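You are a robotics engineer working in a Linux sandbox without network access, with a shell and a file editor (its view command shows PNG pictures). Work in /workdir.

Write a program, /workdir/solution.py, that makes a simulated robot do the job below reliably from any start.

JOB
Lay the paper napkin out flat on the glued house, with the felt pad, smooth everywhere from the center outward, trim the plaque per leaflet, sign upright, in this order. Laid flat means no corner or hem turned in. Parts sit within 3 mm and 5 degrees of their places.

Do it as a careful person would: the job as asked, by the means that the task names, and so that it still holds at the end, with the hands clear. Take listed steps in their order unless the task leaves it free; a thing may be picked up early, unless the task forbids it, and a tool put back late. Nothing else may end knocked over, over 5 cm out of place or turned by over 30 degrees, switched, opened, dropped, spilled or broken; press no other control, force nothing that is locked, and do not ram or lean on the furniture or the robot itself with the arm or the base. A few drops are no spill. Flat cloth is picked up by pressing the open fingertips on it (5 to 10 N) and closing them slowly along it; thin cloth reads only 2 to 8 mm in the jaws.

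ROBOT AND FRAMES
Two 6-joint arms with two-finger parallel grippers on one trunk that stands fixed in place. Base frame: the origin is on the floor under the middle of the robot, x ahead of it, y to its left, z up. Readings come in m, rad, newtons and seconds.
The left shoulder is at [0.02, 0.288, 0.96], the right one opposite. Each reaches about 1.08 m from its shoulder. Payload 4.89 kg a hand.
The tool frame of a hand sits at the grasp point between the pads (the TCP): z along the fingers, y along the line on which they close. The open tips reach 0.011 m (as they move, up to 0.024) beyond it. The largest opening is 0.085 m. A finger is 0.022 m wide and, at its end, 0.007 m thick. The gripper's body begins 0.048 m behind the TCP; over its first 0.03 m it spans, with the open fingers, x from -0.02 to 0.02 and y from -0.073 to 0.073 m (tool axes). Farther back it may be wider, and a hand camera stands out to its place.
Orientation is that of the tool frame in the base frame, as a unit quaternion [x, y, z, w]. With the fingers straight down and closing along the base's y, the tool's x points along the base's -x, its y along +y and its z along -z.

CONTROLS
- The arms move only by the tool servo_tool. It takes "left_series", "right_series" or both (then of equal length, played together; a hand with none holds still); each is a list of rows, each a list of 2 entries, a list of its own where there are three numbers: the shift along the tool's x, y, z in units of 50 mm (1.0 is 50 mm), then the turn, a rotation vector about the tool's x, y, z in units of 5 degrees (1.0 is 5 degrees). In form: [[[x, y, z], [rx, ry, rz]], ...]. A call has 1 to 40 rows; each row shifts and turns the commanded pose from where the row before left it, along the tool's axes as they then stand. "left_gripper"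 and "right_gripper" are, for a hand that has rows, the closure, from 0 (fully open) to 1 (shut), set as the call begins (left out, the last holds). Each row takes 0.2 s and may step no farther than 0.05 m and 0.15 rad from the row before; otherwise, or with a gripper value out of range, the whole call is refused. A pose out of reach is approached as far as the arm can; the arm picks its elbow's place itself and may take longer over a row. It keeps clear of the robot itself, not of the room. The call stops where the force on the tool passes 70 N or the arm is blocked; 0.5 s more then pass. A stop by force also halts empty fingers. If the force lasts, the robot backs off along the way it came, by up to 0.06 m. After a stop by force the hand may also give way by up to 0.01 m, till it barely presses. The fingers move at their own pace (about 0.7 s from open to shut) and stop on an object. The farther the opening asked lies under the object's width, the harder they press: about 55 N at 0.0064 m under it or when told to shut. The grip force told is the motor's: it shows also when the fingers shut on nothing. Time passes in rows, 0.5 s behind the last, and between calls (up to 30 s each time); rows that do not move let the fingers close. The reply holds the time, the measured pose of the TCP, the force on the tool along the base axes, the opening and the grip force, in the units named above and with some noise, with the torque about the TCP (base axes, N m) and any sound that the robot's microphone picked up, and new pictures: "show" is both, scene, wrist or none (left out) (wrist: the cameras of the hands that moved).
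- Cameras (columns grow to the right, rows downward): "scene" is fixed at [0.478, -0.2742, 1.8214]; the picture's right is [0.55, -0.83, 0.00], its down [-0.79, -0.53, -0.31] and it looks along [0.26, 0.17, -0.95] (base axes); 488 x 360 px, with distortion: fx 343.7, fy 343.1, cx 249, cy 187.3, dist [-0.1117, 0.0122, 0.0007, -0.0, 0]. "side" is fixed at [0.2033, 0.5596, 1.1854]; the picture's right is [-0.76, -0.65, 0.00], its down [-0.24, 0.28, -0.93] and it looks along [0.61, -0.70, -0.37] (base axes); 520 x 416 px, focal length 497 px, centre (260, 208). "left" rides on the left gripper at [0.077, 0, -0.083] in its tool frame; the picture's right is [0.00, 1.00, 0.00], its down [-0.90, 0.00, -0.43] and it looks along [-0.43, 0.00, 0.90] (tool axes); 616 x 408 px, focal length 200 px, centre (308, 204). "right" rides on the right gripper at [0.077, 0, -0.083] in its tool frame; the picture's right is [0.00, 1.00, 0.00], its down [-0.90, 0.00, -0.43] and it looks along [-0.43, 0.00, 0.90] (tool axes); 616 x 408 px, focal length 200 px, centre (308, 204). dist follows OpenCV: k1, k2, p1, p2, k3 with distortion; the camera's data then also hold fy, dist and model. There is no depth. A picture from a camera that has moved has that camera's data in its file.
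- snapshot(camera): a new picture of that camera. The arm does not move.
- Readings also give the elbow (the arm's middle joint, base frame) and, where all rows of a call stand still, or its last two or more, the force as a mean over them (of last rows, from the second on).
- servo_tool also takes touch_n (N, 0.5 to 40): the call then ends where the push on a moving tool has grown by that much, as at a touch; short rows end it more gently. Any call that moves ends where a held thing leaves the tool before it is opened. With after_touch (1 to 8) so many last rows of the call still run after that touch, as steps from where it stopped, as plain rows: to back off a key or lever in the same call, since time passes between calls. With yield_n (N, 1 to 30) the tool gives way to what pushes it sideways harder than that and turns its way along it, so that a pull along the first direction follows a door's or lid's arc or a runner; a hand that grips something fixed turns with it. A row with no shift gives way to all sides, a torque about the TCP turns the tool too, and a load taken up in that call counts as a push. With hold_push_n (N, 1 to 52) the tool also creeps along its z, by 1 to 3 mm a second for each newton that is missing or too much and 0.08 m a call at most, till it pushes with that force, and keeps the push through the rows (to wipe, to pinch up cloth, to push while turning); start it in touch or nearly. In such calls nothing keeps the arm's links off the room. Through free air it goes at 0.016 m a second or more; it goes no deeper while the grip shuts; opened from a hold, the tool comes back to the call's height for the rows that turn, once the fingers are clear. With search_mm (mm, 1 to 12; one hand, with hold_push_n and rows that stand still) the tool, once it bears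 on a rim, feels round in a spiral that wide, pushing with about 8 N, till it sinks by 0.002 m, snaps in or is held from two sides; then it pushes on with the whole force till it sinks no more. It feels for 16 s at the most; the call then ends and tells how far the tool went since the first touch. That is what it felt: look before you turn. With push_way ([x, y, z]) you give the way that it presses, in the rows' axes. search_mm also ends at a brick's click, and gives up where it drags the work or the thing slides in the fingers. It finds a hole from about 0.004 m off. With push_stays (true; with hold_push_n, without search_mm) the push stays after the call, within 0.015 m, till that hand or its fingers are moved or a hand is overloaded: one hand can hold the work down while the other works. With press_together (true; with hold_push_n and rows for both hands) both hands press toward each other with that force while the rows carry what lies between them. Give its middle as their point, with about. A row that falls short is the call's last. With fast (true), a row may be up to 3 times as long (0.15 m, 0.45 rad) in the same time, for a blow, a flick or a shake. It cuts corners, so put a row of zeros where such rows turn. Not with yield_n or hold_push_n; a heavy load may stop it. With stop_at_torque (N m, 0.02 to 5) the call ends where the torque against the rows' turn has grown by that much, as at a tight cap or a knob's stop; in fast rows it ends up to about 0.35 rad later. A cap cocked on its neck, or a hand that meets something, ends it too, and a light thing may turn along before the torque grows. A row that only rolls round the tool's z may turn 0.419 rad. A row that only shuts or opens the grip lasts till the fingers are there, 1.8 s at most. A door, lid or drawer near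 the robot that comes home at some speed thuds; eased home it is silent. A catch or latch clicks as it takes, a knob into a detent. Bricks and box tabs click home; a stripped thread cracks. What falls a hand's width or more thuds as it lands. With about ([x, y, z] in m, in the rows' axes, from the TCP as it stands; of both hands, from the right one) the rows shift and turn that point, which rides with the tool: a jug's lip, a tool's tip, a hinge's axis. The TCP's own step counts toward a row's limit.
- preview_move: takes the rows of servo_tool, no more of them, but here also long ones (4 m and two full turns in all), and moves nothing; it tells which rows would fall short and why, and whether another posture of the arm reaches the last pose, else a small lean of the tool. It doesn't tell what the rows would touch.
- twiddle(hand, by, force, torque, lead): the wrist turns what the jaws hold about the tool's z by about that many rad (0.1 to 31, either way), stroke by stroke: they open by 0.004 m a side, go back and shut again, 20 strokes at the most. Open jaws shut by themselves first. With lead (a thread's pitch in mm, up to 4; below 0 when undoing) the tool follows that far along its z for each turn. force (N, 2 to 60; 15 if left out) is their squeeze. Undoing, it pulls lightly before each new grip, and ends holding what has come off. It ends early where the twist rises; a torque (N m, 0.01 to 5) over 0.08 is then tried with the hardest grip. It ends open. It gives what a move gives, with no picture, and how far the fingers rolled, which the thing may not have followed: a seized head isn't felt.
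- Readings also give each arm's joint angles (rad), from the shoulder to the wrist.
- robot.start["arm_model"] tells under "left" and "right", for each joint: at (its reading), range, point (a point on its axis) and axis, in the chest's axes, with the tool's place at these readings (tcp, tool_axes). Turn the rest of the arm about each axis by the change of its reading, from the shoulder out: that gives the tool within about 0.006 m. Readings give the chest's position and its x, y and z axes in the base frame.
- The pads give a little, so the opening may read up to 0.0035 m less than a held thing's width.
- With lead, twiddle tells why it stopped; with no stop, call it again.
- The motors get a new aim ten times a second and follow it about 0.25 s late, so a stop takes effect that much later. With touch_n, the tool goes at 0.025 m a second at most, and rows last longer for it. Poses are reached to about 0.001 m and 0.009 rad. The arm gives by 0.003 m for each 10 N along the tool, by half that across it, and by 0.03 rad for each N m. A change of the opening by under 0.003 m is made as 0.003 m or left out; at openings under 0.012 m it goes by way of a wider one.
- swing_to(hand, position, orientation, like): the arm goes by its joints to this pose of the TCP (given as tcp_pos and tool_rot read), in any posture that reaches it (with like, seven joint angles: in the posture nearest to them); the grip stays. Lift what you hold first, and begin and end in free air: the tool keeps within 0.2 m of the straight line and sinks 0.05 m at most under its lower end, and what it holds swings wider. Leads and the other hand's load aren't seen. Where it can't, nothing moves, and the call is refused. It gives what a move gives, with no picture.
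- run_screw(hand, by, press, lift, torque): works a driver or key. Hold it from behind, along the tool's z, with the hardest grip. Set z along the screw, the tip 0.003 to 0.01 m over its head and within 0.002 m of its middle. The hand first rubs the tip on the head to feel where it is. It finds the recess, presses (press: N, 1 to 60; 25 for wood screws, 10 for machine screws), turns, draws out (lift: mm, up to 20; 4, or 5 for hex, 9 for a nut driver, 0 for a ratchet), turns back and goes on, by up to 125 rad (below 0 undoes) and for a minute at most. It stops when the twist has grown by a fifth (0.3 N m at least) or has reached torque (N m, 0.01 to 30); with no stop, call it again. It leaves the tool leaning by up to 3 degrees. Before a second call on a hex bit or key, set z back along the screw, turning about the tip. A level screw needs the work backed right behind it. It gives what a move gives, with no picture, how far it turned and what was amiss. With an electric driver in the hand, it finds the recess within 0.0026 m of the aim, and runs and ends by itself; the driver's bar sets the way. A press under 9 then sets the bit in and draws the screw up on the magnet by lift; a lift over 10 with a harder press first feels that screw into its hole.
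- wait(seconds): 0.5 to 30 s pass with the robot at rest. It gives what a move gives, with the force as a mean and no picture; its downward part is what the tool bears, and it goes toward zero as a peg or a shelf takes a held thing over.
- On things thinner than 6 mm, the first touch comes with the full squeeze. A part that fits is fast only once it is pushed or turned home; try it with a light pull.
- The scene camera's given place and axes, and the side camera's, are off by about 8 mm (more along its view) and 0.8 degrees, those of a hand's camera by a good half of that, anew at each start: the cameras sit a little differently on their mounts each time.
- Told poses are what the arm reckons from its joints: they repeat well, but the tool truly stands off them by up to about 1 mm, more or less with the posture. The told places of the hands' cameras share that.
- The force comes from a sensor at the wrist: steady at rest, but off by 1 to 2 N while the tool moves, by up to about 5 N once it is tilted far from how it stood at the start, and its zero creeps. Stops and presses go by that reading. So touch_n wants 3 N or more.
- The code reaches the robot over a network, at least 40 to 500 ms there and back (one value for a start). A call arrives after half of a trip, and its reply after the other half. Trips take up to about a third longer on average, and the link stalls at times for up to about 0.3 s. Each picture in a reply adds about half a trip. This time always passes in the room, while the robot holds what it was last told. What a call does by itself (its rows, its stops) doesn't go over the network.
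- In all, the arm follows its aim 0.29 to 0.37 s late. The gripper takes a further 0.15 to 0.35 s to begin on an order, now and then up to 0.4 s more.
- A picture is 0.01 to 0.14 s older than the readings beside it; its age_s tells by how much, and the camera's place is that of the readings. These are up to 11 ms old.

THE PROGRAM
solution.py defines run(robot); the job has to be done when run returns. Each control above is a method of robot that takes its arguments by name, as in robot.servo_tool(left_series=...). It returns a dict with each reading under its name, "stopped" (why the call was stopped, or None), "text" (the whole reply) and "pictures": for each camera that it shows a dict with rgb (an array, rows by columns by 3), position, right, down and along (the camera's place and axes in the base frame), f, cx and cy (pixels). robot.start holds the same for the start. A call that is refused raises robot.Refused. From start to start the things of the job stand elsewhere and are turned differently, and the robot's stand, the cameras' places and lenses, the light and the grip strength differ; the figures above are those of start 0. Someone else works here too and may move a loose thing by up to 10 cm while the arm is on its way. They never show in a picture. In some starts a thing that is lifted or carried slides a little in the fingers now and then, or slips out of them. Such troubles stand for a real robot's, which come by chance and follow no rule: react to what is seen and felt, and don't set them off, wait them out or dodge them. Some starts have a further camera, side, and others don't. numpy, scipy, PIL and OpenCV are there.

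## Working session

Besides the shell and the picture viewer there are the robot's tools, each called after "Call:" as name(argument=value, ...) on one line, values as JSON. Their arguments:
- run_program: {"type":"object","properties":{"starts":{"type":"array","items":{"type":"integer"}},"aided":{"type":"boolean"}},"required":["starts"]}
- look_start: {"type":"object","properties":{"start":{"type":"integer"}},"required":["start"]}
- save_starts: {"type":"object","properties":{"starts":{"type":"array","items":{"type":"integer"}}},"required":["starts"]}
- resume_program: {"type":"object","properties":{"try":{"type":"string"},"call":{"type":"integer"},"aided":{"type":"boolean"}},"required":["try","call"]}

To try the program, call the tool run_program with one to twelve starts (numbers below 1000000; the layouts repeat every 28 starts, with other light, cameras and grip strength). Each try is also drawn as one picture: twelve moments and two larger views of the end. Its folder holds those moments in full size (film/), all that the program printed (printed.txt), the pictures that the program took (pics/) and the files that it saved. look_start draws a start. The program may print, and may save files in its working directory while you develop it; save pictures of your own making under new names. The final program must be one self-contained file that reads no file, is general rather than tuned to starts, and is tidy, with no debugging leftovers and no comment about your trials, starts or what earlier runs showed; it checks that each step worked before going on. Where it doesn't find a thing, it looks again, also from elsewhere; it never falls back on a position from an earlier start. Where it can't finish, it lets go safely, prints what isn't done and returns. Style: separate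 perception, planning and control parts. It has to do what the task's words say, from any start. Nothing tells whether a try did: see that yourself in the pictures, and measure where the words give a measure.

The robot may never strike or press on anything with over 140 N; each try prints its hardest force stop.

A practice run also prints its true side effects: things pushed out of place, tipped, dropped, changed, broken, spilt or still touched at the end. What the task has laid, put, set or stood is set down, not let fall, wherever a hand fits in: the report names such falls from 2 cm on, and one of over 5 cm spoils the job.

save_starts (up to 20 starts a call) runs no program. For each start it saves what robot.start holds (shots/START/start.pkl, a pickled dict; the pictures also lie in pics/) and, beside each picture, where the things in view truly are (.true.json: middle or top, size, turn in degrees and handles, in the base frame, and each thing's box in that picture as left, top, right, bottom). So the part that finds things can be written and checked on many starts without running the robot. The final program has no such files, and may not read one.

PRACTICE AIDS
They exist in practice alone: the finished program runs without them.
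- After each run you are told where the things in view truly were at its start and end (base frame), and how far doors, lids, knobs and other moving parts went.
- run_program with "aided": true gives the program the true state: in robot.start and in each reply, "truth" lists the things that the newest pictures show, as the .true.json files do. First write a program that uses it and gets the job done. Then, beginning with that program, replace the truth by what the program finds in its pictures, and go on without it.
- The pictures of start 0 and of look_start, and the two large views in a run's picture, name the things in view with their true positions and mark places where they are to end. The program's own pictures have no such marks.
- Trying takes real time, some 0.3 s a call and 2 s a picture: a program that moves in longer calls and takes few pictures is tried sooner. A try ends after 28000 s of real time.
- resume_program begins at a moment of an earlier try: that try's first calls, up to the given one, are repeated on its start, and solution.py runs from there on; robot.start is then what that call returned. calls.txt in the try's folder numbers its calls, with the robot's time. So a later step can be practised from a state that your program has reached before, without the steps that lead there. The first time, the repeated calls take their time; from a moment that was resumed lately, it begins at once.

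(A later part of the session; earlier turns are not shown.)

```bash
cd /workdir; cat src/h_paper.py src/j_run.py
```

```text
PAT = 5.5  # N, on the pad as it pats
RUB = 4    # N, on the pad as it strokes
HOLD = 5   # N, on the fingers that hold the napkin meanwhile


class Paperer:
    """Lays the napkin on the house and smooths it."""

    def __init__(self, hands):
        self.hands, self.bench, self.planner = hands, hands.bench, hands.planner
        self.plan = Smoothing(self.bench, self.planner.kinematics)
        (self.napkin,), (self.pad,) = self.bench.things(NAPKIN), self.bench.things(PAD)
        self.print = None
        self.lies = np.eye(4)  # the napkin's pose on the house
        self.flat = False

    @property
    def centre(self):
        """Where the napkin's centre lies on the house."""
        return transform(self.lies, (*self.plan.CENTRE, 0))[:2]

    def lies_within(self, offset, turn):
        """Whether the napkin is flat, and its centre and its turn are that near to the house's."""
        return (self.flat and np.linalg.norm(self.centre - self.plan.CENTRE) < offset
                and abs(yaw_of(self.lies)) < turn)

    def inspect(self, side=None):
        """Measures how the napkin lies, twice if it looks creased; tells whether it is on the house."""
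        for height in (0.21, 0.24):
            plaque, view = self.hands.follow_plaque(side, height)
            top = raised(plaque, HOUSE_TOP)
            fit = self.print.find(view, top)
            self.napkin.pose, self.lies = fit.pose, inverse(top) @ fit.pose
            self.flat = fit.support > 0.5 and self.print.flaw(view, fit.pose) < 0.7
            note("PRINT", "%.2f flaw %.2f" % (fit.support, self.print.flaw(view, fit.pose)), brief(self.lies))
            if self.flat:
                break
        return fit.support > 0.35

    # ---- Laying

    def lay(self):
        """Lays the napkin, and lays it anew if it comes to lie askew or creased.

        Pushing it into place would only pucker it.
        """
        for slack in (6, 8, 10, 12):
            self.draw_in()
            side = self.hands.persist(self.spread)
            self.bench.loose.remove(self.napkin)
            if not self.inspect(side):
                self.bench.loose.append(self.napkin)
            elif self.lies_within(slack * MM, slack):
                self.draw_in()
                return
        raise Trouble("the napkin doesn't come to lie flat on the house")

    def draw_in(self):
        """Draws the plaque a little nearer if upright hands don't reach all of the house."""
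        for _ in range(3):
            shift = self.planner.plaque_shift()
            if shift is None:
                return
            side, touching = self.planner.pull(shift)
            arm, clear = self.hands.alone(side), -12 * MM * unit(shift)
            self.hands.travel(arm, raised(shifted(touching, clear), HOVER), opening=0.0)
            if not arm.feel_to(shifted(touching, clear), 4, 0.025):
                arm.feel_to(shifted(touching, shift), 25, 0.015)
                note("draw", shift / MM, feel(arm, shifted(touching, shift)))
                arm.move(shifted(arm.pose, clear / 2), 0.03)
            arm.rise(HOVER)
            self.hands.follow_plaque(side)

    def spread(self):
        """Lifts the napkin by its tip and draws it over the house. Gives the side that did it."""
        grasp, (lifted, *way) = self.pick_up()
        arm = self.hands.arms[grasp.side]
        arm.move(lifted, 0.1)
        self.draw_on(arm, way)
        for _ in range(2):
            correction = self.misfit(arm)
            if correction is None:
                break
            for pose in (*way[-2::-1], raised(way[0], 15 * MM)):
                arm.move(pose, 0.05)
            way = [pose @ correction for pose in way]
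            self.draw_on(arm, way)
        note("last", self.misfit(arm) is None)
        arm.feel_to(raised(arm.pose, -18 * MM), 3)
        arm.press(4, 0.6)
        arm.grasp = None
        for opening in (GATHER / 2, GATHER):
            arm.press(4, 0.6, opening=opening)
        arm.rise(HOVER, 0.05)
        return arm.side

    def draw_on(self, arm, way):
        for pose, speed in zip(way[:-1], (0.1, 0.05, 0.05)):
            arm.move(pose, speed)
        arm.move(way[-1], 0.05, within=0.7 * MM)

    def misfit(self, arm):
        """By what the hand that still holds the napkin should have been shifted and turned, if by much."""
        top = raised(self.bench.plaque[arm.side], HOUSE_TOP)
        fit = self.print.find(arm.look(), top, below=30 * MM)
        self.lies, self.flat = inverse(top) @ fit.pose, True
        note("HELD", "%.2f" % fit.support, brief(self.lies), napkin_truth())
        if fit.support < 0.5 or self.lies_within(3.5 * MM, 3):
            return None
        return inverse(arm.pose) @ top @ inverse(fit.pose) @ arm.pose

    def pick_up(self):
        """Pinches the napkin, wherever it lies. Gives the grasp and the way onto the house."""
        for _ in range(5):
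            on_table = self.napkin in self.bench.loose
            if on_table:
                view = self.hands.locate(self.napkin, "left")
                self.print = self.print or Print(view, self.napkin.pose)
                if angle_between(self.napkin.pose, self.bench.plaque["left"]) > 20:
                    self.swivel()
                    continue
            grasp, way = self.planner.pinch(self.napkin)
            if self.pinch(self.hands.alone(grasp.side), grasp, on_table):
                if not on_table:
                    self.bench.loose.append(self.napkin)
                return grasp, way
        raise Trouble("the napkin could not be picked up")

    def swivel(self):
        """Turns the napkin where it lies, for it would curl if it were turned while it hangs."""
        side, poses = self.planner.swivel(self.napkin)
        arm = self.hands.alone(side)
        self.hands.travel(arm, raised(poses[0], HOVER), SWIVEL, 0.15)
        if self.hands.still_there(arm, self.napkin):
            self.hands.slide(arm, poses, SWIVEL, 3)
            self.napkin.pose = poses[-1] @ inverse(poses[0]) @ self.napkin.pose

    def pinch(self, arm, grasp, on_table):
        """Gathers a fold of the napkin between the fingertips; tells whether they have it."""
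        self.hands.travel(arm, raised(self.napkin.pose @ grasp.tool, 45 * MM), GATHER, 0.15)
        for height in (9 * MM, 6 * MM):
            if on_table and not self.hands.still_there(arm, self.napkin):
                arm.rise(HOVER)
                return False
            arm.move(raised(self.napkin.pose @ grasp.tool, height), 0.05, within=0.7 * MM)
        arm.feel_to(raised(self.napkin.pose @ grasp.tool, -10 * MM), 3)
        arm.press(5, 1.2)
        for opening in (GATHER * 2 / 3, GATHER / 3, 0):
            arm.press(5, 0.6, opening=opening)
        arm.grasp = grasp
        note("pinch", arm.side, arm.opening, feel(arm, self.napkin.pose @ grasp.tool))
        if not arm.holds:
            self.hands.let_go(arm, grasp)
        return arm.grasp is not None

    # ---- Smoothing

    def smooth(self):
        """Pats the napkin down, rubs each half from the centre outward, and puts the pad back."""
        for side in HANDS:
            self.hands.persist(self.smooth_half, side, self.plan.dabs(side), self.plan.strokes(side))
            self.hands.persist(self.put_pad_down, side)
            if not self.inspect(other_hand(side)):
                raise Trouble("the napkin has come off the house")
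        if not self.lies_within(10 * MM, 10):
            print("The napkin doesn't look quite flat and in place after smoothing.")

    def smooth_half(self, side, dabs, strokes):
        """One hand's turn with the pad. Spots are struck off the two lists as they are done."""
        arm = self.hands.fetch(self.pad, self.plan.aims(side))
        self.hands.hover(arm, partial(self.hand_at, arm, self.plan.CENTRE))
        self.pat(arm, dabs)
        self.rub(arm, strokes)
        note("half", peek(1))

    def put_pad_down(self, side):
        """The left hand leaves the pad where the right one can take it; that one puts it back."""
        if side == "right":
            aims = [Aim(self.pad.origin)]
            self.hands.set_down(self.hands.fetch(self.pad, aims), aims)
        elif self.hands.arms[side].grasp:
            self.hands.put_aside(self.hands.arms[side], self.plan.aims("right"))

    def hand_at(self, arm, spot):
        """The pose of the hand when the pad in it rests on a spot of the house."""
        pad = self.plan.pad_at(arm.side, spot)
        return nearest_turned([pad @ turn @ arm.grasp.tool for turn in PAD.turns],
                              pose_of(rotation=hand_down(0)))

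    def touch_down(self, arm, pose, hop, force):
        """Comes down on the napkin from a little above, and makes sure that the pad isn't wedged."""
        arm.move(raised(pose, hop), 0.1)
        arm.move(raised(pose, 3 * MM), 0.05)
        arm.press(force, 1.4)
        if not arm.holds_lightly:
            arm.grasp.light = False
            arm.rise(hop)
            raise Slipped("the felt pad has jammed in the fingers")

    def pat(self, arm, spots):
        while spots:
            self.touch_down(arm, self.hand_at(arm, spots[0]), 20 * MM, PAT)
            note("dab", spots[0] / MM, feel(arm, self.hand_at(arm, spots[0])), arm.squeeze, peek(len(spots) % 5 == 1))
            spots.pop(0)
            arm.rise(20 * MM)

    def rub(self, arm, ends):
        """Strokes from the centre to each end while the other hand keeps the napkin from sliding.

        The pad in turn keeps it down as that hand leaves, for it may cling to the fingers.
        """
        holder, outward = self.hands.arms[other_hand(arm.side)], self.plan.toward(arm.side)
        pose, opening = self.plan.holding(holder.side, self.centre)
        aside, off = raised(self.hand_at(arm, self.centre + 70 * MM * outward), HOVER), backed(pose, STANDOFF)
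        arm.move(aside, 0.1)
        self.hands.travel(holder, raised(off, HOVER), opening, 0.15)
        try:
            self.hands.lay_fingers(holder, pose, opening, HOLD, push_stays=True)
            while ends:
                self.stroke(arm, ends[0])
                note("stroke", ends[0] / MM, np.array(holder.reading("ft_force")), peek(len(ends) % 2))
                ends.pop(0)
            self.touch_down(arm, self.hand_at(arm, self.centre + 10 * MM * outward), 15 * MM, PAT)
        finally:
            holder.rise(8 * MM, 0.02)
            holder.move(raised(off, HOVER), 0.05)
        arm.rise(20 * MM)
        arm.move(aside, 0.1)
        self.hands.park(holder.side)

    def stroke(self, arm, end):
        for _ in range(3):
            start, finish = self.hand_at(arm, self.centre), self.hand_at(arm, end)
            self.touch_down(arm, start, 15 * MM, RUB)
            goal = shifted(arm.pose, (finish - arm.pose)[:3, 3] * (1 - UP))
            arm.press_along(RUB, arm.rows_to(goal, 0.022))
            short = distance(arm.pose, goal)
            note("   ", feel(arm, finish), arm.squeeze)
            arm.rise(15 * MM)
            if short < 8 * MM:
                return
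        raise Trouble("a stroke of the pad doesn't get to the rim")


def run(robot):
    """Does the steps of the job in their order, and tells which are left if one of them fails."""
    hands = Hands(robot)
    left = ["laying the napkin", "smoothing it", *(f"fitting the {place.shape.name}" for place in PLACES)]
    try:
        hands.survey()
        paperer, trimmer = Paperer(hands), Trimmer(hands)
        steps = [paperer.lay, paperer.smooth, *(partial(trimmer.fill, place) for place in PLACES)]
        for step in steps:
            step()
            left.pop(0)
    except Trouble as trouble:
        print(f"Stopped: {trouble}. Not done: {', '.join(left)}.")
        note("TROUBLE", trouble)
    else:
        print("The napkin is laid and smoothed, and the plaque is trimmed.")
    hands.withdraw()
```

```bash
cd /workdir; cat src/a_head.py src/b_kit.py src/f_arm.py
```

```text
"""Lay and smooth the napkin on the plaque's house, then trim the plaque per leaflet.

The file has five parts: the kit and the hand as known beforehand, geometry, perception,
planning and control. Lengths are in metres and angles in degrees unless told otherwise.
A pose is a 4 x 4 matrix in the robot's base frame.
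"""
import itertools
from contextlib import contextmanager, suppress
from dataclasses import dataclass, field, replace
from functools import cached_property, lru_cache, partial

import cv2
import numpy as np
from scipy import ndimage
from scipy.spatial import cKDTree
from scipy.spatial.transform import Rotation

MM = 0.001
UP = np.array([0.0, 0.0, 1.0])


class Trouble(Exception):
    """A step could not be done."""


class Slipped(Trouble):
    """A thing has slipped in, or out of, the hand that held it."""


# ======================================================================================
# Geometry
# ======================================================================================

def pose_of(position=(0, 0, 0), rotation=np.eye(3)):
    pose = np.eye(4)
    pose[:3, :3], pose[:3, 3] = rotation, position
    return pose


def turned(vector):
    """The rotation matrix of a rotation vector in radians."""
    return cv2.Rodrigues(np.asarray(vector, float))[0]


def turn_of(rotation):
    """The rotation vector of a rotation matrix, in radians."""
    return Rotation.from_matrix(rotation[:3, :3]).as_rotvec()


def upright(x=0.0, y=0.0, z=0.0, yaw=0.0):
    return pose_of((x, y, z), turned(np.radians(yaw) * UP))


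def yaw_of(pose):
    return heading(pose[:2, 0])


def tilt_of(pose):
    return np.degrees(np.arccos(np.clip(pose[2, 2], -1, 1)))


def inverse(pose):
    return pose_of(-pose[:3, :3].T @ pose[:3, 3], pose[:3, :3].T)


def transform(pose, points):
    return np.asarray(points) @ pose[:3, :3].T + pose[:3, 3]


def shifted(pose, shift):
    return pose_of(pose[:3, 3] + shift, pose[:3, :3])


def raised(pose, height):
    return shifted(pose, height * UP)


def backed(pose, length):
    """The pose of a hand that has gone back along its fingers."""
    return pose @ upright(z=-length)


def nudged(pose, step):
    """The pose after a shift and a turn (radians) in its own axes."""
    return pose @ pose_of(step[:3], turned(step[3:6]))


def distance(a, b):
    return np.linalg.norm(a[:3, 3] - b[:3, 3])


def level_distance(a, b):
    return np.linalg.norm(a[:2, 3] - b[:2, 3])


def angle_between(a, b):
    return np.degrees(np.linalg.norm(turn_of(a[:3, :3].T @ b[:3, :3])))


def nearest_turned(poses, pose):
    """Of some poses, the one that is turned least from a given one."""
    return min(poses, key=lambda option: angle_between(option, pose))


def unit(vector):
    return vector / np.linalg.norm(vector, axis=-1, keepdims=True)


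def at_height(points, z):
    return np.column_stack([points, np.broadcast_to(z, len(points))])


def heading(direction):
    return np.degrees(np.arctan2(direction[1], direction[0]))


def hand_down(yaw, lean=0.0):
    """Tool axes with the fingers down and the camera behind them as seen along the yaw.

    With a lean the fingers point that much forward and the camera comes down.
    """
    lean = turned([0, -np.radians(lean), 0])
    return turned(np.radians(yaw) * UP) @ lean @ np.diag([-1.0, 1.0, -1.0])


def leaning(direction, angle):
    """The rotation that swings what points down toward a level direction."""
    return turned(np.radians(angle) * unit(np.cross([*direction[:2], 0], UP)))


def along_outline(outline, spacing):
    """Points round a polygon: its corners, and more between them so that none is far from the next."""
    return np.vstack([np.linspace(a, b, int(np.linalg.norm(b - a) / spacing) + 1, endpoint=False)
                      for a, b in zip(outline, np.roll(outline, -1, axis=0))])


def outline_distance(outline, points):
    """Distance of points in the plane from a polygon, negative inside it."""
    sides = np.roll(outline, -1, axis=0) - outline
    offset = points[:, None] - outline
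    along = np.clip((offset * sides).sum(2) / (sides ** 2).sum(1), 0, 1)
    gap = np.linalg.norm(offset - along[..., None] * sides, axis=2).min(1)
    spans = (offset[..., 1] < 0) != (offset[..., 1] < sides[:, 1])
    left = (sides[:, 0] * offset[..., 1] > sides[:, 1] * offset[..., 0]) == (sides[:, 1] > 0)
    return np.where((spans & left).sum(1) % 2, -gap, gap)


# ======================================================================================
# The kit, as the leaflet draws it, and the hand
# ======================================================================================

TABLE = 0.740
BOARD_TOP = 18 * MM
HOUSE_TOP = 38 * MM
PEG_HEIGHT = 8 * MM


def polygon(*corners):
    return np.array(corners, float) * MM


def rectangle(length, width):
    x, y = length / 2, width / 2
    return polygon((-x, -y), (x, -y), (x, y), (-x, y))


def mirrored(*right_half):
    """A polygon from its right half, listed from the bottom up."""
    return polygon(*right_half, *[(-x, y) for x, y in reversed(right_half) if x])


def rosette(radii, count):
    angles = np.pi / 2 + 2 * np.pi * np.arange(count) / count
    return np.resize(radii, count)[:, None] * np.column_stack([np.cos(angles), np.sin(angles)]) * MM


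@dataclass(frozen=True, eq=False)
class Shape:
    """A prism on its own xy plane that looks the same after `symmetry` turns about z."""
    name: str
    outline: np.ndarray
    height: float
    colour: str
    symmetry: int = 1
    base: float = 0.0

    @property
    def radius(self):
        return np.linalg.norm(self.outline, axis=1).max()

    @property
    def corners(self):
        return np.vstack([at_height(self.outline, self.base), at_height(self.outline, self.height)])

    @property
    def turns(self):
        return [upright(yaw=360 * k / self.symmetry) for k in range(self.symmetry)]

    @property
    def overturned(self):
        """The turn that swaps its top and bottom and keeps a mirrored outline."""
        return pose_of(self.height * UP, turned([0, np.pi, 0]))

    @cached_property
    def rests(self):
        """Its poses on a floor: upright, toppled onto each long side with its length along x, overturned."""
        rests = [np.eye(4)]
        hull = cv2.approxPolyDP(cv2.convexHull(np.float32(self.outline / MM)), 1, True)[:, 0] * MM
        for a, b in zip(hull, np.roll(hull, -1, axis=0)):
            if np.linalg.norm(b - a) > 40 * MM and self.height > 10 * MM:
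                along = np.append(unit(b - a), 0)
                axes = np.array([along, -UP, np.cross(UP, along)])
                low, high = np.percentile(self.corners @ axes.T, (0, 100), axis=0)
                rests.append(pose_of(-low - (high - low) / 2 * (1 - UP), axes))
        return [*rests, self.overturned]

    @cached_property
    def top(self):
        """Points all over its top."""
        steps = np.arange(-self.radius, self.radius, max(4 * MM, self.radius / 25))
        grid = np.stack(np.meshgrid(steps, steps), axis=-1).reshape(-1, 2)
        inner = grid[outline_distance(self.outline, grid) < 0]
        return at_height(np.vstack([inner, along_outline(self.outline, 3 * MM)]), self.height)

    @cached_property
    def sides(self):
        """Points round its sides, at heights where fingers meet them."""
        rim = along_outline(self.outline, 1.5 * MM)
        return np.vstack([at_height(rim, z) for z in (max(self.base, 4 * MM), self.height)])

    def upper_side(self, pose):
        """Points all over what shows of it from above when it has a pose."""
        levels = [1] if tilt_of(pose) < 10 else np.linspace(0, 1, 8)
        return transform(pose, np.vstack([self.top * (1, 1, level) for level in levels]))


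GABLE = mirrored((54, -84), (54, 24), (0, 84))
BOARD = Shape("board", rectangle(268.5, 278.5), BOARD_TOP, "board")
HOUSE = Shape("house", GABLE, HOUSE_TOP, "white", base=BOARD_TOP)
NAPKIN = Shape("napkin", GABLE, 0.5 * MM, "checked")
PAD = Shape("felt pad", mirrored((21.5, -13.5), (23.5, -11.5), (23.5, 11.5), (21.5, 13.5)),
            37.5 * MM, "teal", 2, base=5.5 * MM)  # its handle, which stands on the felt
CHIMNEY = Shape("chimney", polygon((11, -38.5), (11, 38.5), (-11, 38.5), (-11, -14.5)),
                30 * MM, "red")
SLAT = Shape("roof slat", mirrored((42, -7), (57.5, 7)), 32 * MM, "dark")
TREE = Shape("tree", mirrored((8, -41), (8, -23), (25, -23), (11.5, 0), (19, 0), (8, 19), (13, 19),
                              (0, 41)), 26 * MM, "green")
STAR = Shape("star", rosette((26, 13), 10), 20 * MM, "gold", 5)
DISC = Shape("snowflake disc", rosette((21,), 36), 20 * MM, "blue", 6)
SIGN = Shape("sign", rectangle(100, 26), 20 * MM, "cream")
HOLES = {SLAT: polygon((-26, 0), (26, 0)), TREE: polygon((0, -11), (0, 12)), STAR: polygon((0, 0))}
LETTERS = (polygon((-33, -8), (-33, 8), (-21, -8), (-21, 8)),
           polygon((-7.5, 8.5), (-13, 6), (-14.5, 0), (-13, -6), (-7.5, -8.5), (-2, -6), (-0.5, 0),
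                   (-2, 6), (-7.5, 8.5)),
           polygon((17, 8), (7.5, 8), (7.5, 0), (14, 0), (7.5, 0), (7.5, -8), (17, -8)),
           polygon((26, 8), (26, -8), (36, -8)))


@dataclass(frozen=True, eq=False)
class Place:
    """Where a trimming belongs on the plaque, whose y points to the roof's ridge."""
    shape: Shape
    pose: np.ndarray


PLACES = [Place(shape, upright(x * MM, y * MM, BOARD_TOP, yaw)) for shape, x, y, yaw in (
    (CHIMNEY, 47.1, 93, 0), (SLAT, 34.8, 62.5, -48), (SLAT, -34.8, 62.5, 48), (TREE, 102, -51, 0),
    (TREE, -102, -51, 0), (DISC, 104, 98, 0), (STAR, -95, 98, 0), (SIGN, 0, -120, 0))]  # in order
LOOSE = (NAPKIN, PAD, CHIMNEY, STAR, DISC, SLAT, SLAT, TREE, TREE, SIGN)  # the plainest first


@dataclass(frozen=True)
class Grip:
    """A way to take a thing, in its own axes and in millimetres."""
    x: float
    y: float
    yaw: float    # of the direction square to the line on which the fingers close
    width: float
    tips: float   # how high above its bottom the fingers end
    cost: float = 0.0


PINCH = Grip(0, 70, 90, 1.6, 0)
RIM_GRIP = Grip(0, 0, 0, 28, 5.1)  # the fingertips bear on the rim of the pad's felt
# Grips between two points cost much, for a part may turn in them and be squeezed out.
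GRIPS = {PAD: [Grip(x, 0, 0, 28, 12, abs(x) / 10) for x in (0, -13, 13)],
         CHIMNEY: [Grip(0, 10.5, 90, 22, 8), Grip(0, 10.5, 90, 22, 22, 3), Grip(0, 27, 90, 22, 8, 3),
                   Grip(0, -4, 90, 22, 8, 3)],
         SLAT: [Grip(x, 0, 0, 14, 22.5, abs(x) / 30) for x in (0, -32, 35)],
         TREE: [*(Grip(0, -37 - back, 90, 16, 4, back / 10) for back in (0, 2, 4)), Grip(0, 4, 90, 38, 4, 3),
                Grip(12.5, 9, 21.3, 68.7, 4, 4), Grip(-12.5, 9, -21.3, 68.7, 4, 4)],
         STAR: [Grip(0, 3.6, 0, 44.8, 4), Grip(0, 4, 90, 49.5, 4, 1.5)],
         DISC: [Grip(0, 0, yaw, 42, 4) for yaw in (0, 20, 40)],
         SIGN: [Grip(x, 0, 0, 26, 4, abs(x) / 15) for x in (0, -20, 20)]}

HANDS = ("left", "right")
FULL_OPENING = 85 * MM
CAMERA = np.array([77, 0, -83]) * MM


def other_hand(side):
    return HANDS[side == "left"]


def tip_reach(opening):
    """How far the fingertips stand beyond the TCP."""
    return np.interp(opening / MM, [0, 17, 25, 34, 42.5, 51, 59, 68, 77, 85],
                     [23.9, 24.3, 24.1, 23.4, 21.9, 20.6, 19.1, 16.8, 13.8, 10.9]) * MM


def hand_boxes(opening):
    """The hand as boxes in the tool frame, each by its low and high corner; finger pads first."""
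    inner, tip = opening / 2 / MM, tip_reach(opening) / MM
    finger = [((-11, inner, tip - 38), (11, inner + 8, tip)),
              ((-11, inner, tip - 38), (11, inner + 13, tip - 10)),
              ((-14, inner, tip - 46), (14, inner + 18, tip - 34)),
              ((-14, inner, tip - 66), (14, inner + 31, tip - 45)),
              ((-20, 10 + max(inner - 25, 0), -95), (20, max(inner + 31, 66), tip - 60))]
    boxes = []
    for (x0, y0, z0), (x1, y1, z1) in finger:
        boxes += [((x0, y0, z0), (x1, y1, z1)), ((x0, -y1, z0), (x1, -y0, z1))]
    boxes += [((-20, -30, -80), (20, 30, -58)), ((-36, -48, -200), (36, 48, -70)),
              ((-59, -25, -130), (-30, 25, -72)), ((38, -22, -125), (100, 22, -75))]
    return np.array(boxes, float) * MM


def box_corners(box):
    return np.array(list(itertools.product(*box.T)))


def box_points(box, spacing):
    """Points all over the faces of a box."""
    steps = [np.linspace(low, high, int((high - low) / spacing) + 2) for low, high in box.T]
    points = np.array(list(itertools.product(*steps)))
    return points[((points == box[0]) | (points == box[1])).any(1)]

# ======================================================================================
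# Control
# ======================================================================================

ROW_TIME = 0.2
STILL = [[0, 0, 0], [0, 0, 0]]


class Link:
    """The robot and its newest readings."""

    def __init__(self, robot):
        self.robot = robot
        self.readings = dict(robot.start)

    def servo(self, **arguments):
        try:
            reply = self.robot.servo_tool(**arguments)
        except self.robot.Refused as refusal:
            raise Trouble(f"a move was refused: {refusal}") from refusal
        self.readings.update(reply)
        return reply["stopped"] or ""


class Arm:
    """Moves one hand and takes pictures with its camera."""

    def __init__(self, link, side):
        start = link.robot.start
        self.link, self.side = link, side
        self.kinematics = Kinematics(start["arm_model"][side], np.array(start["chest position"]))
        self.eye = Eye(inverse(self.pose) @ camera_pose(start["pictures"][side]))
        self.grasp = None

    def reading(self, name):
        return self.link.readings[f"{self.side}_{name}"]

    @property
    def pose(self):
        rotation = Rotation.from_quat(self.reading("tool_rot")).as_matrix()
        return pose_of(self.reading("tcp_pos"), rotation)

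    @property
    def opening(self):
        return self.reading("width")

    @property
    def squeeze(self):
        return self.reading("finger_force")

    @property
    def holds(self):
        """Whether the fingers still press on something as wide as what they took."""
        width = self.grasp.width
        if self.grasp.light:
            return self.squeeze > 0.8 or self.opening > width - 0.25 * MM
        return max(width - 6 * MM, 0.8 * MM) < self.opening < width + 6 * MM

    @property
    def holds_lightly(self):
        return self.opening < self.grasp.width + 0.8 * MM and self.squeeze < 9

    @property
    def load(self):
        """What is in the hand, as a list of (shape, pose)."""
        return [(self.grasp.thing.shape, self.pose @ inverse(self.grasp.tool))] if self.grasp else []

    def look(self):
        picture = self.link.robot.snapshot(camera=self.side)["pictures"][self.side]
        return View(picture, self.eye, self.opening)

    def rows_to(self, goal, speed, turn=0.14):
        """Rows that lead straight to a pose; none turns by more than so many radians."""
        start = self.pose
        for count in itertools.count(int(distance(start, goal) / speed / ROW_TIME) + 1):
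            poses = [self.kinematics.between(start, goal, k / count) for k in range(1, count + 1)]
            steps = [inverse(a) @ b for a, b in zip([start, *poses], poses)]
            if max(np.linalg.norm(turn_of(step)) for step in steps) < min(turn, 0.06 + 0.6 * speed):
                return [[list(step[:3, 3] / 0.05), list(np.degrees(turn_of(step)) / 5)] for step in steps]

    def play(self, rows, opening=None, **options):
        """Runs the rows and tells whether they ended at a touch."""
        if opening is not None:
            options[self.side + "_gripper"] = float(np.clip(1 - opening / FULL_OPENING, 0, 1))
        for first in range(0, len(rows), 40):
            stopped = self.link.servo(**{self.side + "_series": rows[first:first + 40]}, **options)
            if self.grasp and not self.holds:
                raise Slipped(f"the {self.grasp.thing.shape.name} slipped from the {self.side} hand")
            if "left the tool" in stopped:
                return False
            if stopped and not {"touch_n", "search_mm"} & set(options):
                raise Trouble(f"the {self.side} arm was stopped: {stopped}")
            if stopped:
                return True
        return False

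    def move(self, goal, speed=0.2, opening=None, within=3 * MM):
        """Goes straight to a pose, and corrects what is left of the way if that is too much."""
        for attempt in range(3):
            there = distance(self.pose, goal) < within and angle_between(self.pose, goal) < 500 * within
            if there and (attempt or opening is None):
                return
            self.play(self.rows_to(goal, speed) + [STILL], opening)
        if distance(self.pose, goal) > 10 * MM:
            raise Trouble(f"the {self.side} arm doesn't get where it is sent")

    def rise(self, height, speed=0.08):
        self.move(raised(self.pose, height), speed)

    def set_opening(self, opening):
        """Opens or shuts the fingers; they are told again if they were halted on their way."""
        for _ in range(4):
            self.play([STILL] * 5, opening)
            if not self.link.readings["stopped"]:
                break

    def close_gently(self, width):
        """Shuts the fingers on a thing of that width with about 2 N; tells whether that worked.

        Fingertips that catch on a wider foot are brought a little higher.
        """
        asked = width - 0.8 * MM
        for _ in range(6):
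            self.set_opening(asked)
            note("gentle", "%.2f" % (asked / MM), self.opening, self.squeeze)
            caught = self.opening > width + 0.3 * MM
            if not caught and 1.0 < self.squeeze < 3.2:
                return True
            asked += 0 if caught else 0.08 * MM * np.sign(self.squeeze - 2.0)
            self.set_opening(asked + 6 * MM)
            if caught:
                self.play(self.rows_to(raised(self.pose, 1 * MM), 0.01))
        return False

    def feel_to(self, goal, force, speed=0.01):
        """Goes slowly toward a pose and tells whether something was touched on the way."""
        return self.play(self.rows_to(goal, speed), touch_n=force)

    def press(self, force, seconds, **options):
        """Presses straight down."""
        self.press_along(force, [STILL] * round(seconds / ROW_TIME), **options)

    def press_along(self, force, rows, **options):
        self.play(rows, hold_push_n=force, push_way=list(-self.pose[2, :3]), **options)
```

```bash
cd /workdir; cat src/g_work.py src/i_trim.py
```

```text
SWEEP = (("left", 0.62, 0.42, 8), ("right", 0.62, -0.12, 8), ("right", 0.76, -0.30, -8),
         ("right", 0.62, -0.48, 8), ("left", 0.76, 0.24, -8), ("left", 0.62, 0.06, 8))
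ROUND_VIEWS = ((0.26, 0, 10), (0.20, -90, -5), (0.17, 0, 0), (0.20, 75, 15), (0.24, 170, -15))
AWKWARD = 3.5  # the cost of a grasp from which a stopover is thought of


class Hands:
    """Finds things on the table, takes them and puts them down."""

    def __init__(self, robot):
        link = Link(robot)
        self.arms = {side: Arm(link, side) for side in HANDS}
        self.bench = self.planner = None

    # ---- Getting about

    def travel(self, arm, goal, opening=None, speed=0.2):
        widest = max(arm.opening, opening or 0)
        for pose in self.planner.route(arm.side, arm.pose, goal, widest, arm.grasp):
            upward = level_distance(pose, arm.pose) < 3 * MM
            arm.move(pose, min(speed, 0.1) if upward else speed, None if upward else opening)
        if opening is not None and abs(arm.opening - opening) > 3 * MM:
            arm.set_opening(opening)

    def park(self, side):
        if distance(self.arms[side].pose, PARKED[side]) > 0.02:
            self.travel(self.arms[side], PARKED[side])

    def alone(self, side):
        """The arm of a side, with the other one out of its way."""
        self.park(other_hand(side))
        return self.arms[side]

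    # ---- Looking

    def sweep(self, attempt):
        """Views of the whole table from high above it, from other places at each attempt."""
        views = []
        for side, x, y, lean in SWEEP:
            position = np.array([x, y, 1.13]) + attempt * np.array([-0.02, 0.05 * (-1) ** attempt, 0])
            self.arms[side].move(camera_at(position, 0, lean), opening=FULL_OPENING)
            views.append(self.arms[side].look())
        return views

    def survey(self):
        """Finds the plaque, learns from it how the cameras sit, and then finds everything else."""
        views, plaque = [], None
        kinematics = {side: arm.kinematics for side, arm in self.arms.items()}
        for attempt in range(3):
            views += self.sweep(attempt)
            plaque = plaque or self.measure_plaque(views)
            found = find_things(views, plaque["left"]) if plaque else []
            if len(found) == len(LOOSE):
                known = [(BOARD, plaque["left"]), (HOUSE, plaque["left"]), *found]
                self.bench = Bench(plaque, [Thing(*item) for item in found],
                                   *survey_clutter(views, known, plaque["left"]))
                self.planner = Planner(self.bench, kinematics)
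                note([(t.shape.name[:4], truth_error(t.shape, t.pose)) for t in self.bench.loose])
                return
        raise Trouble(f"{'not all of the kit' if plaque else 'no plaque'} was found")

    def measure_plaque(self, views):
        """The plaque's pose as each hand measures it, or None."""
        own = {side: [view for view in views if view.eye is arm.eye] for side, arm in self.arms.items()}
        for side, arm in self.arms.items():
            arm.eye.wood, arm.eye.error = table_tint(own[side]), np.eye(4)
        for house in sightings(HOUSE, views, WORKTOP, count=2):
            fits = {side: self.calibrate(self.arms[side], house.pose, own[side]) for side in HANDS}
            if all(fit.support > FOUND for fit in fits.values()):
                return {side: fit.pose for side, fit in fits.items()}
        return None

    def calibrate(self, arm, plaque, far_views):
        """Looks at the plaque from all round, and fits both its pose and that of the camera."""
        views, arm.eye.error = [], np.eye(4)
        other = self.arms[other_hand(arm.side)]
        if abs(other.pose[1, 3]) < 0.4:
            other.move(PARKED[other.side])
        for height, yaw, lean in ROUND_VIEWS:
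            yaw *= -1 if arm.side == "left" else 1
            pose = viewpoint(arm.kinematics, plaque[:3, 3] + HOUSE_TOP * UP, height, yaw, lean)
            if pose is not None:
                arm.move(pose)
                views.append(arm.look())
        house, board = (HOUSE, np.eye(4)), (BOARD, np.eye(4))
        fit = fit_pose([house], plaque, views, searches=(16, 8, 4, 2), calibrate=True)
        fit = fit_pose([house, board], fit.pose, views + far_views, searches=(4, 2, 2), calibrate=True)
        note("calib", arm.side, "%.2f" % fit.support, truth_error(HOUSE, fit.pose))
        return fit

    def look_on(self, point, height, side=None, yaw=0.0, lean=0.0):
        """An arm and its view from above a point; the nearer arm unless one is asked for."""
        side = side or HANDS[int(point[1] < 0.04)]
        for side in (side, other_hand(side)):
            pose = viewpoint(self.arms[side].kinematics, point, height, yaw, lean)
            if pose is not None:
                arm = self.alone(side)
                self.travel(arm, pose, None if arm.grasp else FULL_OPENING)
                return arm, arm.look()
        raise Trouble("a spot is out of sight")

    def locate(self, thing, side=None):
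        """Measures from near by where a thing lies, and gives that view. If need be it is sought."""
        shape = thing.shape
        for attempt in range(5):
            expected = thing.pose
            view = self.look_on(expected[:3, 3], 0.20 + 0.02 * attempt, side)[1]
            fit = best_fit(find_again(shape, [view], Area.around(expected[:3, 3], 0.16, 2 * MM),
                                      self.bench.solids(but=thing), 1 if thing.upset else 0.7))
            doubt = thing.upset or fit.support < FOUND or tilt_of(fit.pose) > 1 or fit.pose[2, 3] > TABLE + MM
            if doubt and fit.support > 0.15 and shape is not NAPKIN:
                if self.study(thing, fit.pose):
                    return view
            elif fit.support > FOUND:
                pose = nearest_turned([fit.pose @ turn for turn in shape.turns], expected)
                thing.pose = read_marking(shape, pose, view)
                if distance(thing.pose, expected) < 40 * MM:
                    return view
                continue
            self.search(thing, attempt)
            side = None
        raise Trouble(f"the {shape.name} was not found")

    def study(self, thing, guess):
        """Looks from three sides on a thing that may lie in any way; tells whether it was made out."""
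        middle = transform(guess, thing.shape.corners.mean(0))
        views = [self.look_on(middle, 0.19, None, yaw, lean)[1] for yaw, lean in ((-70, 20), (70, 20), (0, 0))]
        fit = find_upset(thing.shape, views, Area.around(middle, 0.1, 2 * MM), self.bench.solids(but=thing))
        if fit.support < FOUND:
            return False
        thing.pose = fit.pose
        if tilt_of(fit.pose) < 45 and is_upside_down(thing.shape, fit.pose, views[-1]):
            thing.pose = fit.pose @ thing.shape.overturned
        elif tilt_of(fit.pose) < 45:
            thing.pose = read_marking(thing.shape, fit.pose, views[-1])
        return True

    def search(self, thing, attempt):
        """Looks all over the table for a thing that isn't where it was thought to be."""
        for side in HANDS:
            self.park(side)
        fit = best_fit(find_again(thing.shape, self.sweep(attempt % 3), WORKTOP, self.bench.solids()))
        if fit.support > 0.3:
            thing.pose = fit.pose

    def still_there(self, arm, thing):
        """Whether the hand's camera shows the thing where it was. If so, it is measured anew."""
        view = arm.look()
        fit_from = partial(fit_pose, [(thing.shape, np.eye(4))], thing.pose, [view], searches=(10, 5, 2, 2))
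        fit = fit_from()
        if fit.support < FOUND:
            fit = fit_from(blockers=self.bench.above(thing))
        note("there", thing.shape.name, "%.2f" % fit.support, brief(inverse(thing.pose) @ fit.pose), truth_error(thing.shape, fit.pose))
        if fit.support < FOUND or distance(fit.pose, thing.pose) > 6 * MM:
            return False
        thing.pose = read_marking(DISC, fit.pose, view) if thing.shape is DISC else fit.pose
        return True

    def follow_plaque(self, side=None, height=0.21, spot=(0, 0)):
        """Measures the plaque anew from above a spot of it, for it slides easily. Gives pose and view."""
        for higher in (0, 0.03, -0.02, 0.06):
            top = transform(self.bench.plaque["left"], (*spot, HOUSE_TOP))
            arm, view = self.look_on(top, height + higher, side)
            expected = self.bench.plaque[arm.side]
            fit = find_plaque(self.bench.assembly, expected, view, arm.load)
            note("follow", arm.side, "%.2f" % fit.support, brief(inverse(expected) @ fit.pose), truth_error(HOUSE, fit.pose), napkin_truth())
            if fit.support > FOUND:
                self.bench.move_plaque(arm.side, fit.pose)
                if distance(fit.pose, expected) < 50 * MM:
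                    return fit.pose, view
        raise Trouble("the plaque was lost from sight")

    def hover(self, arm, place_of):
        """Brings the thing in hand above the plaque, and measures both anew.

        `place_of` gives the hand's pose there from what is known of them.
        """
        for _ in range(3):
            self.travel(arm, raised(place_of(), HOVER), speed=0.12)
            view, plaque = arm.look(), self.bench.plaque[arm.side]
            self.check_hold(arm, view)
            fit = fit_pose(self.bench.assembly, plaque, [view], searches=(8, 4, 2, 2), blockers=arm.load)
            note("near", "%.2f" % fit.support, brief(inverse(plaque) @ fit.pose))
            if fit.support > 0.3 and distance(fit.pose, plaque) < 4 * MM:
                return
            if distance(self.follow_plaque(arm.side)[0], plaque) < 2 * MM:
                break
        self.travel(arm, raised(place_of(), HOVER), speed=0.12)
        self.check_hold(arm)

    # ---- Taking and putting down

    def persist(self, step, *arguments):
        """Does a step, and takes it up again when a thing slips."""
        for _ in range(8):
            try:
                return step(*arguments)
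            except Slipped as mishap:
                print(f"{mishap}; trying again")
                note("SLIP", mishap)
                self.mind_losses()
        raise Trouble("things keep slipping")

    def mind_losses(self):
        """Notes where a thing has fallen from a hand, and brings that hand clear of it."""
        for arm in self.arms.values():
            if arm.grasp and not arm.holds:
                thing, pose = arm.grasp.thing, arm.load[0][1]
                thing.pose = upright(*pose[:2, 3], self.bench.floor_at(pose[:3, 3]), yaw_of(pose))
                thing.upset = True
                self.let_go(arm, arm.grasp)

    def fetch(self, thing, aims):
        """The arm that has a thing in a grasp that suits one of the aims, after stopovers if need be."""
        for _ in range(9):
            for arm in self.arms.values():
                if arm.grasp and self.planner.best_aim(arm.grasp, aims)[0] < AWKWARD:
                    return arm
                if arm.grasp:
                    self.put_aside(arm, aims)
            grasp = self.planner.transfer(thing, aims)[1]
            self.locate(thing, grasp and grasp.side)
            if thing.misses > 1:
                self.drag_free(thing)
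            elif thing.toppled:
                self.stand_up(thing, aims)
            else:
                cost, direct = self.planner.transfer(thing, aims)
                stopovers = self.planner.stopovers(thing, aims) if cost > AWKWARD else []
                grasp = self.planner.transfer(thing, stopovers, limit=cost - 2.5)[1] or direct
                note("fetch", thing.shape.name, grasp and (grasp.side, grasp.grip, "lean %.0f cost %.1f" % (np.degrees(np.arcsin(-grasp.tool[2, 0])), cost)), "" if grasp is direct else "via")
                if not grasp:
                    self.drag_free(thing)
                elif self.take(grasp) and grasp is direct:
                    return self.arms[grasp.side]
        raise Trouble(f"the {thing.shape.name} could not be taken")

    def take(self, grasp):
        """Takes a thing and lifts it a little. False if it has moved or wasn't caught."""
        arm, thing, blocked = self.alone(grasp.side), grasp.thing, False
        above = max(thing.shape.height, np.ptp(thing.shape.corners @ grasp.up)) + (12 - grasp.grip.tips) * MM
        self.travel(arm, grasp.over(thing.pose, above), grasp.opening, 0.15)
        if self.still_there(arm, thing):
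            arm.move(grasp.over(thing.pose, above - 6 * MM), 0.03)
            arm.feel_to(thing.pose @ grasp.tool, 6, 0.025)
            blocked = distance(arm.pose, thing.pose @ grasp.tool) > 4 * MM
            if not blocked and self.still_there(arm, thing) and self.grip(arm, grasp):
                thing.origin, thing.misses = thing.pose if thing.origin is None else thing.origin, 0
                arm.rise(15 * MM, 0.05)
                self.check_hold(arm)
                return True
        self.let_go(arm, grasp)
        if blocked:
            note("BLOCKED", thing.shape.name)
            thing.misses += 1
            for other in self.bench.loose:
                if other is not thing and level_distance(other.pose, thing.pose) < 0.15:
                    self.locate(other)
        return False

    def drag_free(self, thing):
        """Slides a thing that the fingers don't get round, with their tips on top of it."""
        side, poses, opening = self.planner.drag(thing)
        note("DRAG", thing.shape.name, side, (poses[1] - poses[0])[:3, 3] / MM)
        self.slide(self.alone(side), poses, opening, 4)
        thing.pose, thing.misses, thing.upset = shifted(thing.pose, (poses[1] - poses[0])[:3, 3]), 0, True

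    def stand_up(self, thing, aims):
        """Lifts a toppled thing and passes it to the other hand, which sets it down upright."""
        plan = self.planner.handover(thing, self.planner.liftings(thing))
        if not plan:
            self.drag_free(thing)
        elif self.take(plan[0]):
            first = plan[0]
            giver, taker = self.arms[first.side], self.arms[other_hand(first.side)]
            self.meet(*plan)
            if is_upside_down(*giver.load[0], taker.look(), giver.pose):
                taker.move(backed(taker.pose, STANDOFF))
                self.park(taker.side)
                first.turn_over()
                plan = self.planner.handover(thing, [(0, first)])
                if plan:
                    self.meet(*plan)
            self.put_aside(self.pass_on(giver, taker, plan[1]) if plan else giver, aims)

    def meet(self, first, second, pose):
        """Brings the thing to where it is passed, and the other hand before it."""
        note("pass", first.side, first.grip.x, second.grip.x, pose[:3, 3] / MM)
        giver, taker = self.arms[first.side], self.arms[second.side]
        self.travel(giver, pose @ first.tool, speed=0.1)
        self.travel(taker, backed(pose @ second.tool, STANDOFF), second.opening, 0.15)
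        taker.move(backed(giver.load[0][1] @ second.tool, 40 * MM), 0.05)

    def pass_on(self, giver, taker, grasp):
        """Gives the arm that has the thing afterwards; the other one is brought clear."""
        goal = giver.load[0][1] @ grasp.tool
        if not taker.feel_to(goal, 6, 0.025):
            taker.set_opening(0)
        taker.grasp = grasp
        note("passed", taker.opening, feel(taker, goal), giver.opening)
        keeper, spare = (taker, giver) if taker.holds else (giver, taker)
        width, spare.grasp = spare.grasp.width, None
        spare.set_opening(width + RELEASE)
        spare.move(backed(spare.pose, STANDOFF), 0.05)
        self.park(spare.side)
        return keeper

    def grip(self, arm, grasp):
        """Shuts the fingers. In a light grasp they then have to come to rest on the pad's rim."""
        if not grasp.light:
            arm.set_opening(0)
        elif arm.close_gently(grasp.width):
            grasp.width = arm.opening
            arm.press(3, 1.6)
        else:
            return False
        note("grip", arm.opening, arm.squeeze, feel(arm, grasp.thing.pose @ grasp.tool))
        grasp.tool = inverse(grasp.thing.pose) @ arm.pose
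        arm.grasp = grasp
        return arm.holds and (arm.holds_lightly or not grasp.light)

    def check_hold(self, arm, view=None):
        """Measures how the thing sits in the fingers, from a new view unless one is given."""
        view, grasp = view or arm.look(), arm.grasp
        alike = [(shape, pose) for shape, pose in self.bench.solids(arm.side, but=grasp.thing)
                 if shape is grasp.thing.shape]
        fit = fit_held(grasp.thing.shape, view.tool @ inverse(grasp.tool), view, alike)
        note("  true", truth_error(grasp.thing.shape, fit.pose))
        if fit.support > FOUND:
            grasp.tool = inverse(fit.pose) @ view.tool

    def let_go(self, arm, grasp):
        arm.grasp = None
        arm.set_opening(min(grasp.opening, max(arm.opening, grasp.width) + RELEASE))
        arm.rise(HOVER)

    def set_down(self, arm, aims):
        """Sets the thing in hand on the table, at the aim that suits its grasp best."""
        grasp = arm.grasp
        cost, aim = self.planner.best_aim(grasp, aims)
        if cost == np.inf:
            raise Trouble(f"there is nowhere to put the {grasp.thing.shape.name}")
        self.travel(arm, raised(aim.pose @ grasp.tool, 15 * MM), speed=0.12)
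        self.check_hold(arm)
        arm.move(raised(aim.pose @ grasp.tool, 6 * MM), 0.04)
        arm.feel_to(raised(aim.pose @ grasp.tool, -10 * MM), 4)
        grasp.thing.pose, grasp.thing.upset = aim.pose, tilt_of(aim.pose) > 1
        self.let_go(arm, grasp)

    def put_aside(self, arm, aims=()):
        """Sets the thing in hand on the table, where it can be taken again for one of the aims."""
        self.set_down(arm, self.planner.places_aside(arm.grasp, aims))

    def slide(self, arm, poses, opening, force):
        """Moves a thing under two fingertips that go through some poses."""
        self.lay_fingers(arm, poses[0], opening, force)
        for pose in poses[1:]:
            goal = raised(pose, arm.pose[2, 3] - pose[2, 3])
            arm.press_along(force, arm.rows_to(goal, 0.005, turn=0.05) + [STILL])
            note("slide", feel(arm, pose))
        arm.rise(HOVER, 0.05)

    def lay_fingers(self, arm, pose, opening, force, **options):
        """Presses the spread fingertips on a thing. The sensor's zero shifts with the hand's tilt."""
        self.travel(arm, raised(pose, HOVER), opening, 0.15)
        arm.move(raised(pose, 7 * MM), 0.05, within=1 * MM)
        arm.play([STILL] * 3)
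        zero = arm.reading("ft_force")[2]
        if not arm.feel_to(raised(pose, -10 * MM), 3):
            raise Trouble("the fingertips meet nothing")
        arm.press(max(force + zero, 1), 1.0, **options)
        note("fingers %.1f" % zero, feel(arm, pose))

    def withdraw(self):
        """Lowers whatever is still held till it rests, lets it go, and brings both hands clear."""
        for arm in self.arms.values() if self.planner else ():
            grasp = arm.grasp
            with suppress(Trouble):
                if grasp and grasp.thing.shape is not NAPKIN:
                    self.put_aside(arm)
            with suppress(Trouble):
                if arm.grasp:
                    arm.grasp = None
                    arm.feel_to(raised(arm.pose, TABLE - arm.pose[2, 3]), 4, 0.025)
                    self.let_go(arm, grasp)
            with suppress(Trouble):
                self.park(arm.side)




class Trimmer:
    """Pushes the trimmings onto their pegs."""

    def __init__(self, hands):
        self.hands, self.bench, self.planner = hands, hands.bench, hands.planner

    def aims(self, place, side="left"):
        return aims_at(place.shape, self.bench.plaque[side] @ place.pose)

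    def fill(self, place):
        """Fills a place, and any earlier one that its part has left."""
        for _ in range(6):
            place_now = next(other for other in PLACES if other not in self.bench.fitted)
            thing = min(self.bench.things(place_now.shape), key=lambda thing: (
                not thing.upset, self.planner.transfer(thing, self.aims(place_now))[0]))
            side = self.hands.persist(self.push_on, thing, place_now)
            if side:
                self.bench.loose.remove(thing)
                self.bench.fitted.append(place_now)
                self.review(side)
            if len(self.bench.fitted) > PLACES.index(place):
                return
        raise Trouble(f"the {place_now.shape.name} doesn't go into its place")

    def review(self, side):
        """Looks whether all fitted parts sit; one that doesn't in two near views is loose again."""
        doubts = dict.fromkeys(reversed(self.bench.fitted), 0)
        while doubts:
            place = next(iter(doubts))
            plaque, view = self.hands.follow_plaque(side, (0.22, 0.18)[doubts[place]], 0.6 * place.pose[:2, 3])
            doubts[place] += 1
            doubts = {other: count for other, count in doubts.items()
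                      if not sits(other, plaque, view, self.bench.fitted)}
            if doubts.get(place) == 2:
                note("ASTRAY", place.shape.name)
                del doubts[place]
                self.bench.fitted.remove(place)
                self.bench.loose.append(Thing(place.shape, plaque @ place.pose, upset=True))

    def push_on(self, thing, place):
        """Gives the side of the hand that got the part home, or None if it has to be taken anew."""
        arm = self.hands.fetch(thing, self.aims(place))
        for _ in range(2):
            cost, aim = self.planner.best_aim(arm.grasp, self.aims(place, arm.side))
            if cost == np.inf:
                break
            if self.insert(arm, place, aim.pose):
                thing.pose, thing.upset = self.bench.plaque[arm.side] @ place.pose, True
                self.hands.let_go(arm, arm.grasp)
                return arm.side if self.press_home(arm, place) else None
            arm.rise(HOVER, 0.04)
            self.hands.check_hold(arm, self.hands.follow_plaque(arm.side)[1])
        self.hands.put_aside(arm, self.aims(place))
        return None

    def hand_at(self, arm, pose, planned):
        """The pose of the hand when the part in it has a pose on the plaque, turned about as planned."""
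        aims = aims_at(arm.grasp.thing.shape, self.bench.plaque[arm.side] @ pose)
        return nearest_turned([aim.pose for aim in aims], planned) @ arm.grasp.tool

    def insert(self, arm, place, planned):
        """Lowers the part in hand onto its pegs and presses it home; tells whether it went."""
        way_in = partial(self.hand_at, arm, self.planner.way_in(place), planned)
        self.hands.hover(arm, way_in)
        seat, beside = self.hand_at(arm, place.pose, planned), way_in()
        arm.move(raised(beside, HOVER - 4 * MM), 0.03, within=1 * MM)
        if arm.feel_to(raised(beside, 17 * MM), 4, 0.012):
            note("bump", feel(arm, seat))
            return False
        arm.move(raised(seat, 16 * MM), 0.02, within=0.5 * MM)
        arm.feel_to(seat, 4)
        note("touch", feel(arm, seat))
        for search, slack in (({}, 3 * MM), ({"search_mm": 4}, 5.5 * MM)):
            arm.press(12, 1.6, **search)
            note("press", search, feel(arm, seat))
            if arm.pose[2, 3] < seat[2, 3] + slack:
                arm.press(3, 1.0)
                return True
        return False

    def press_home(self, arm, place):
        """Presses on a part with the shut fingers; tells whether its top is then as low as it should be."""
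        pose = self.planner.pressing(arm.side, place, arm.pose)
        self.hands.travel(arm, raised(pose, 13 * MM), 0.0, 0.1)
        if arm.feel_to(raised(pose, -4 * MM), 4, 0.012):
            arm.press(10, 1.0)
        excess = arm.pose[2, 3] - pose[2, 3]
        note("home", feel(arm, pose))
        arm.rise(HOVER)
        return abs(excess) < 2.5 * MM
```

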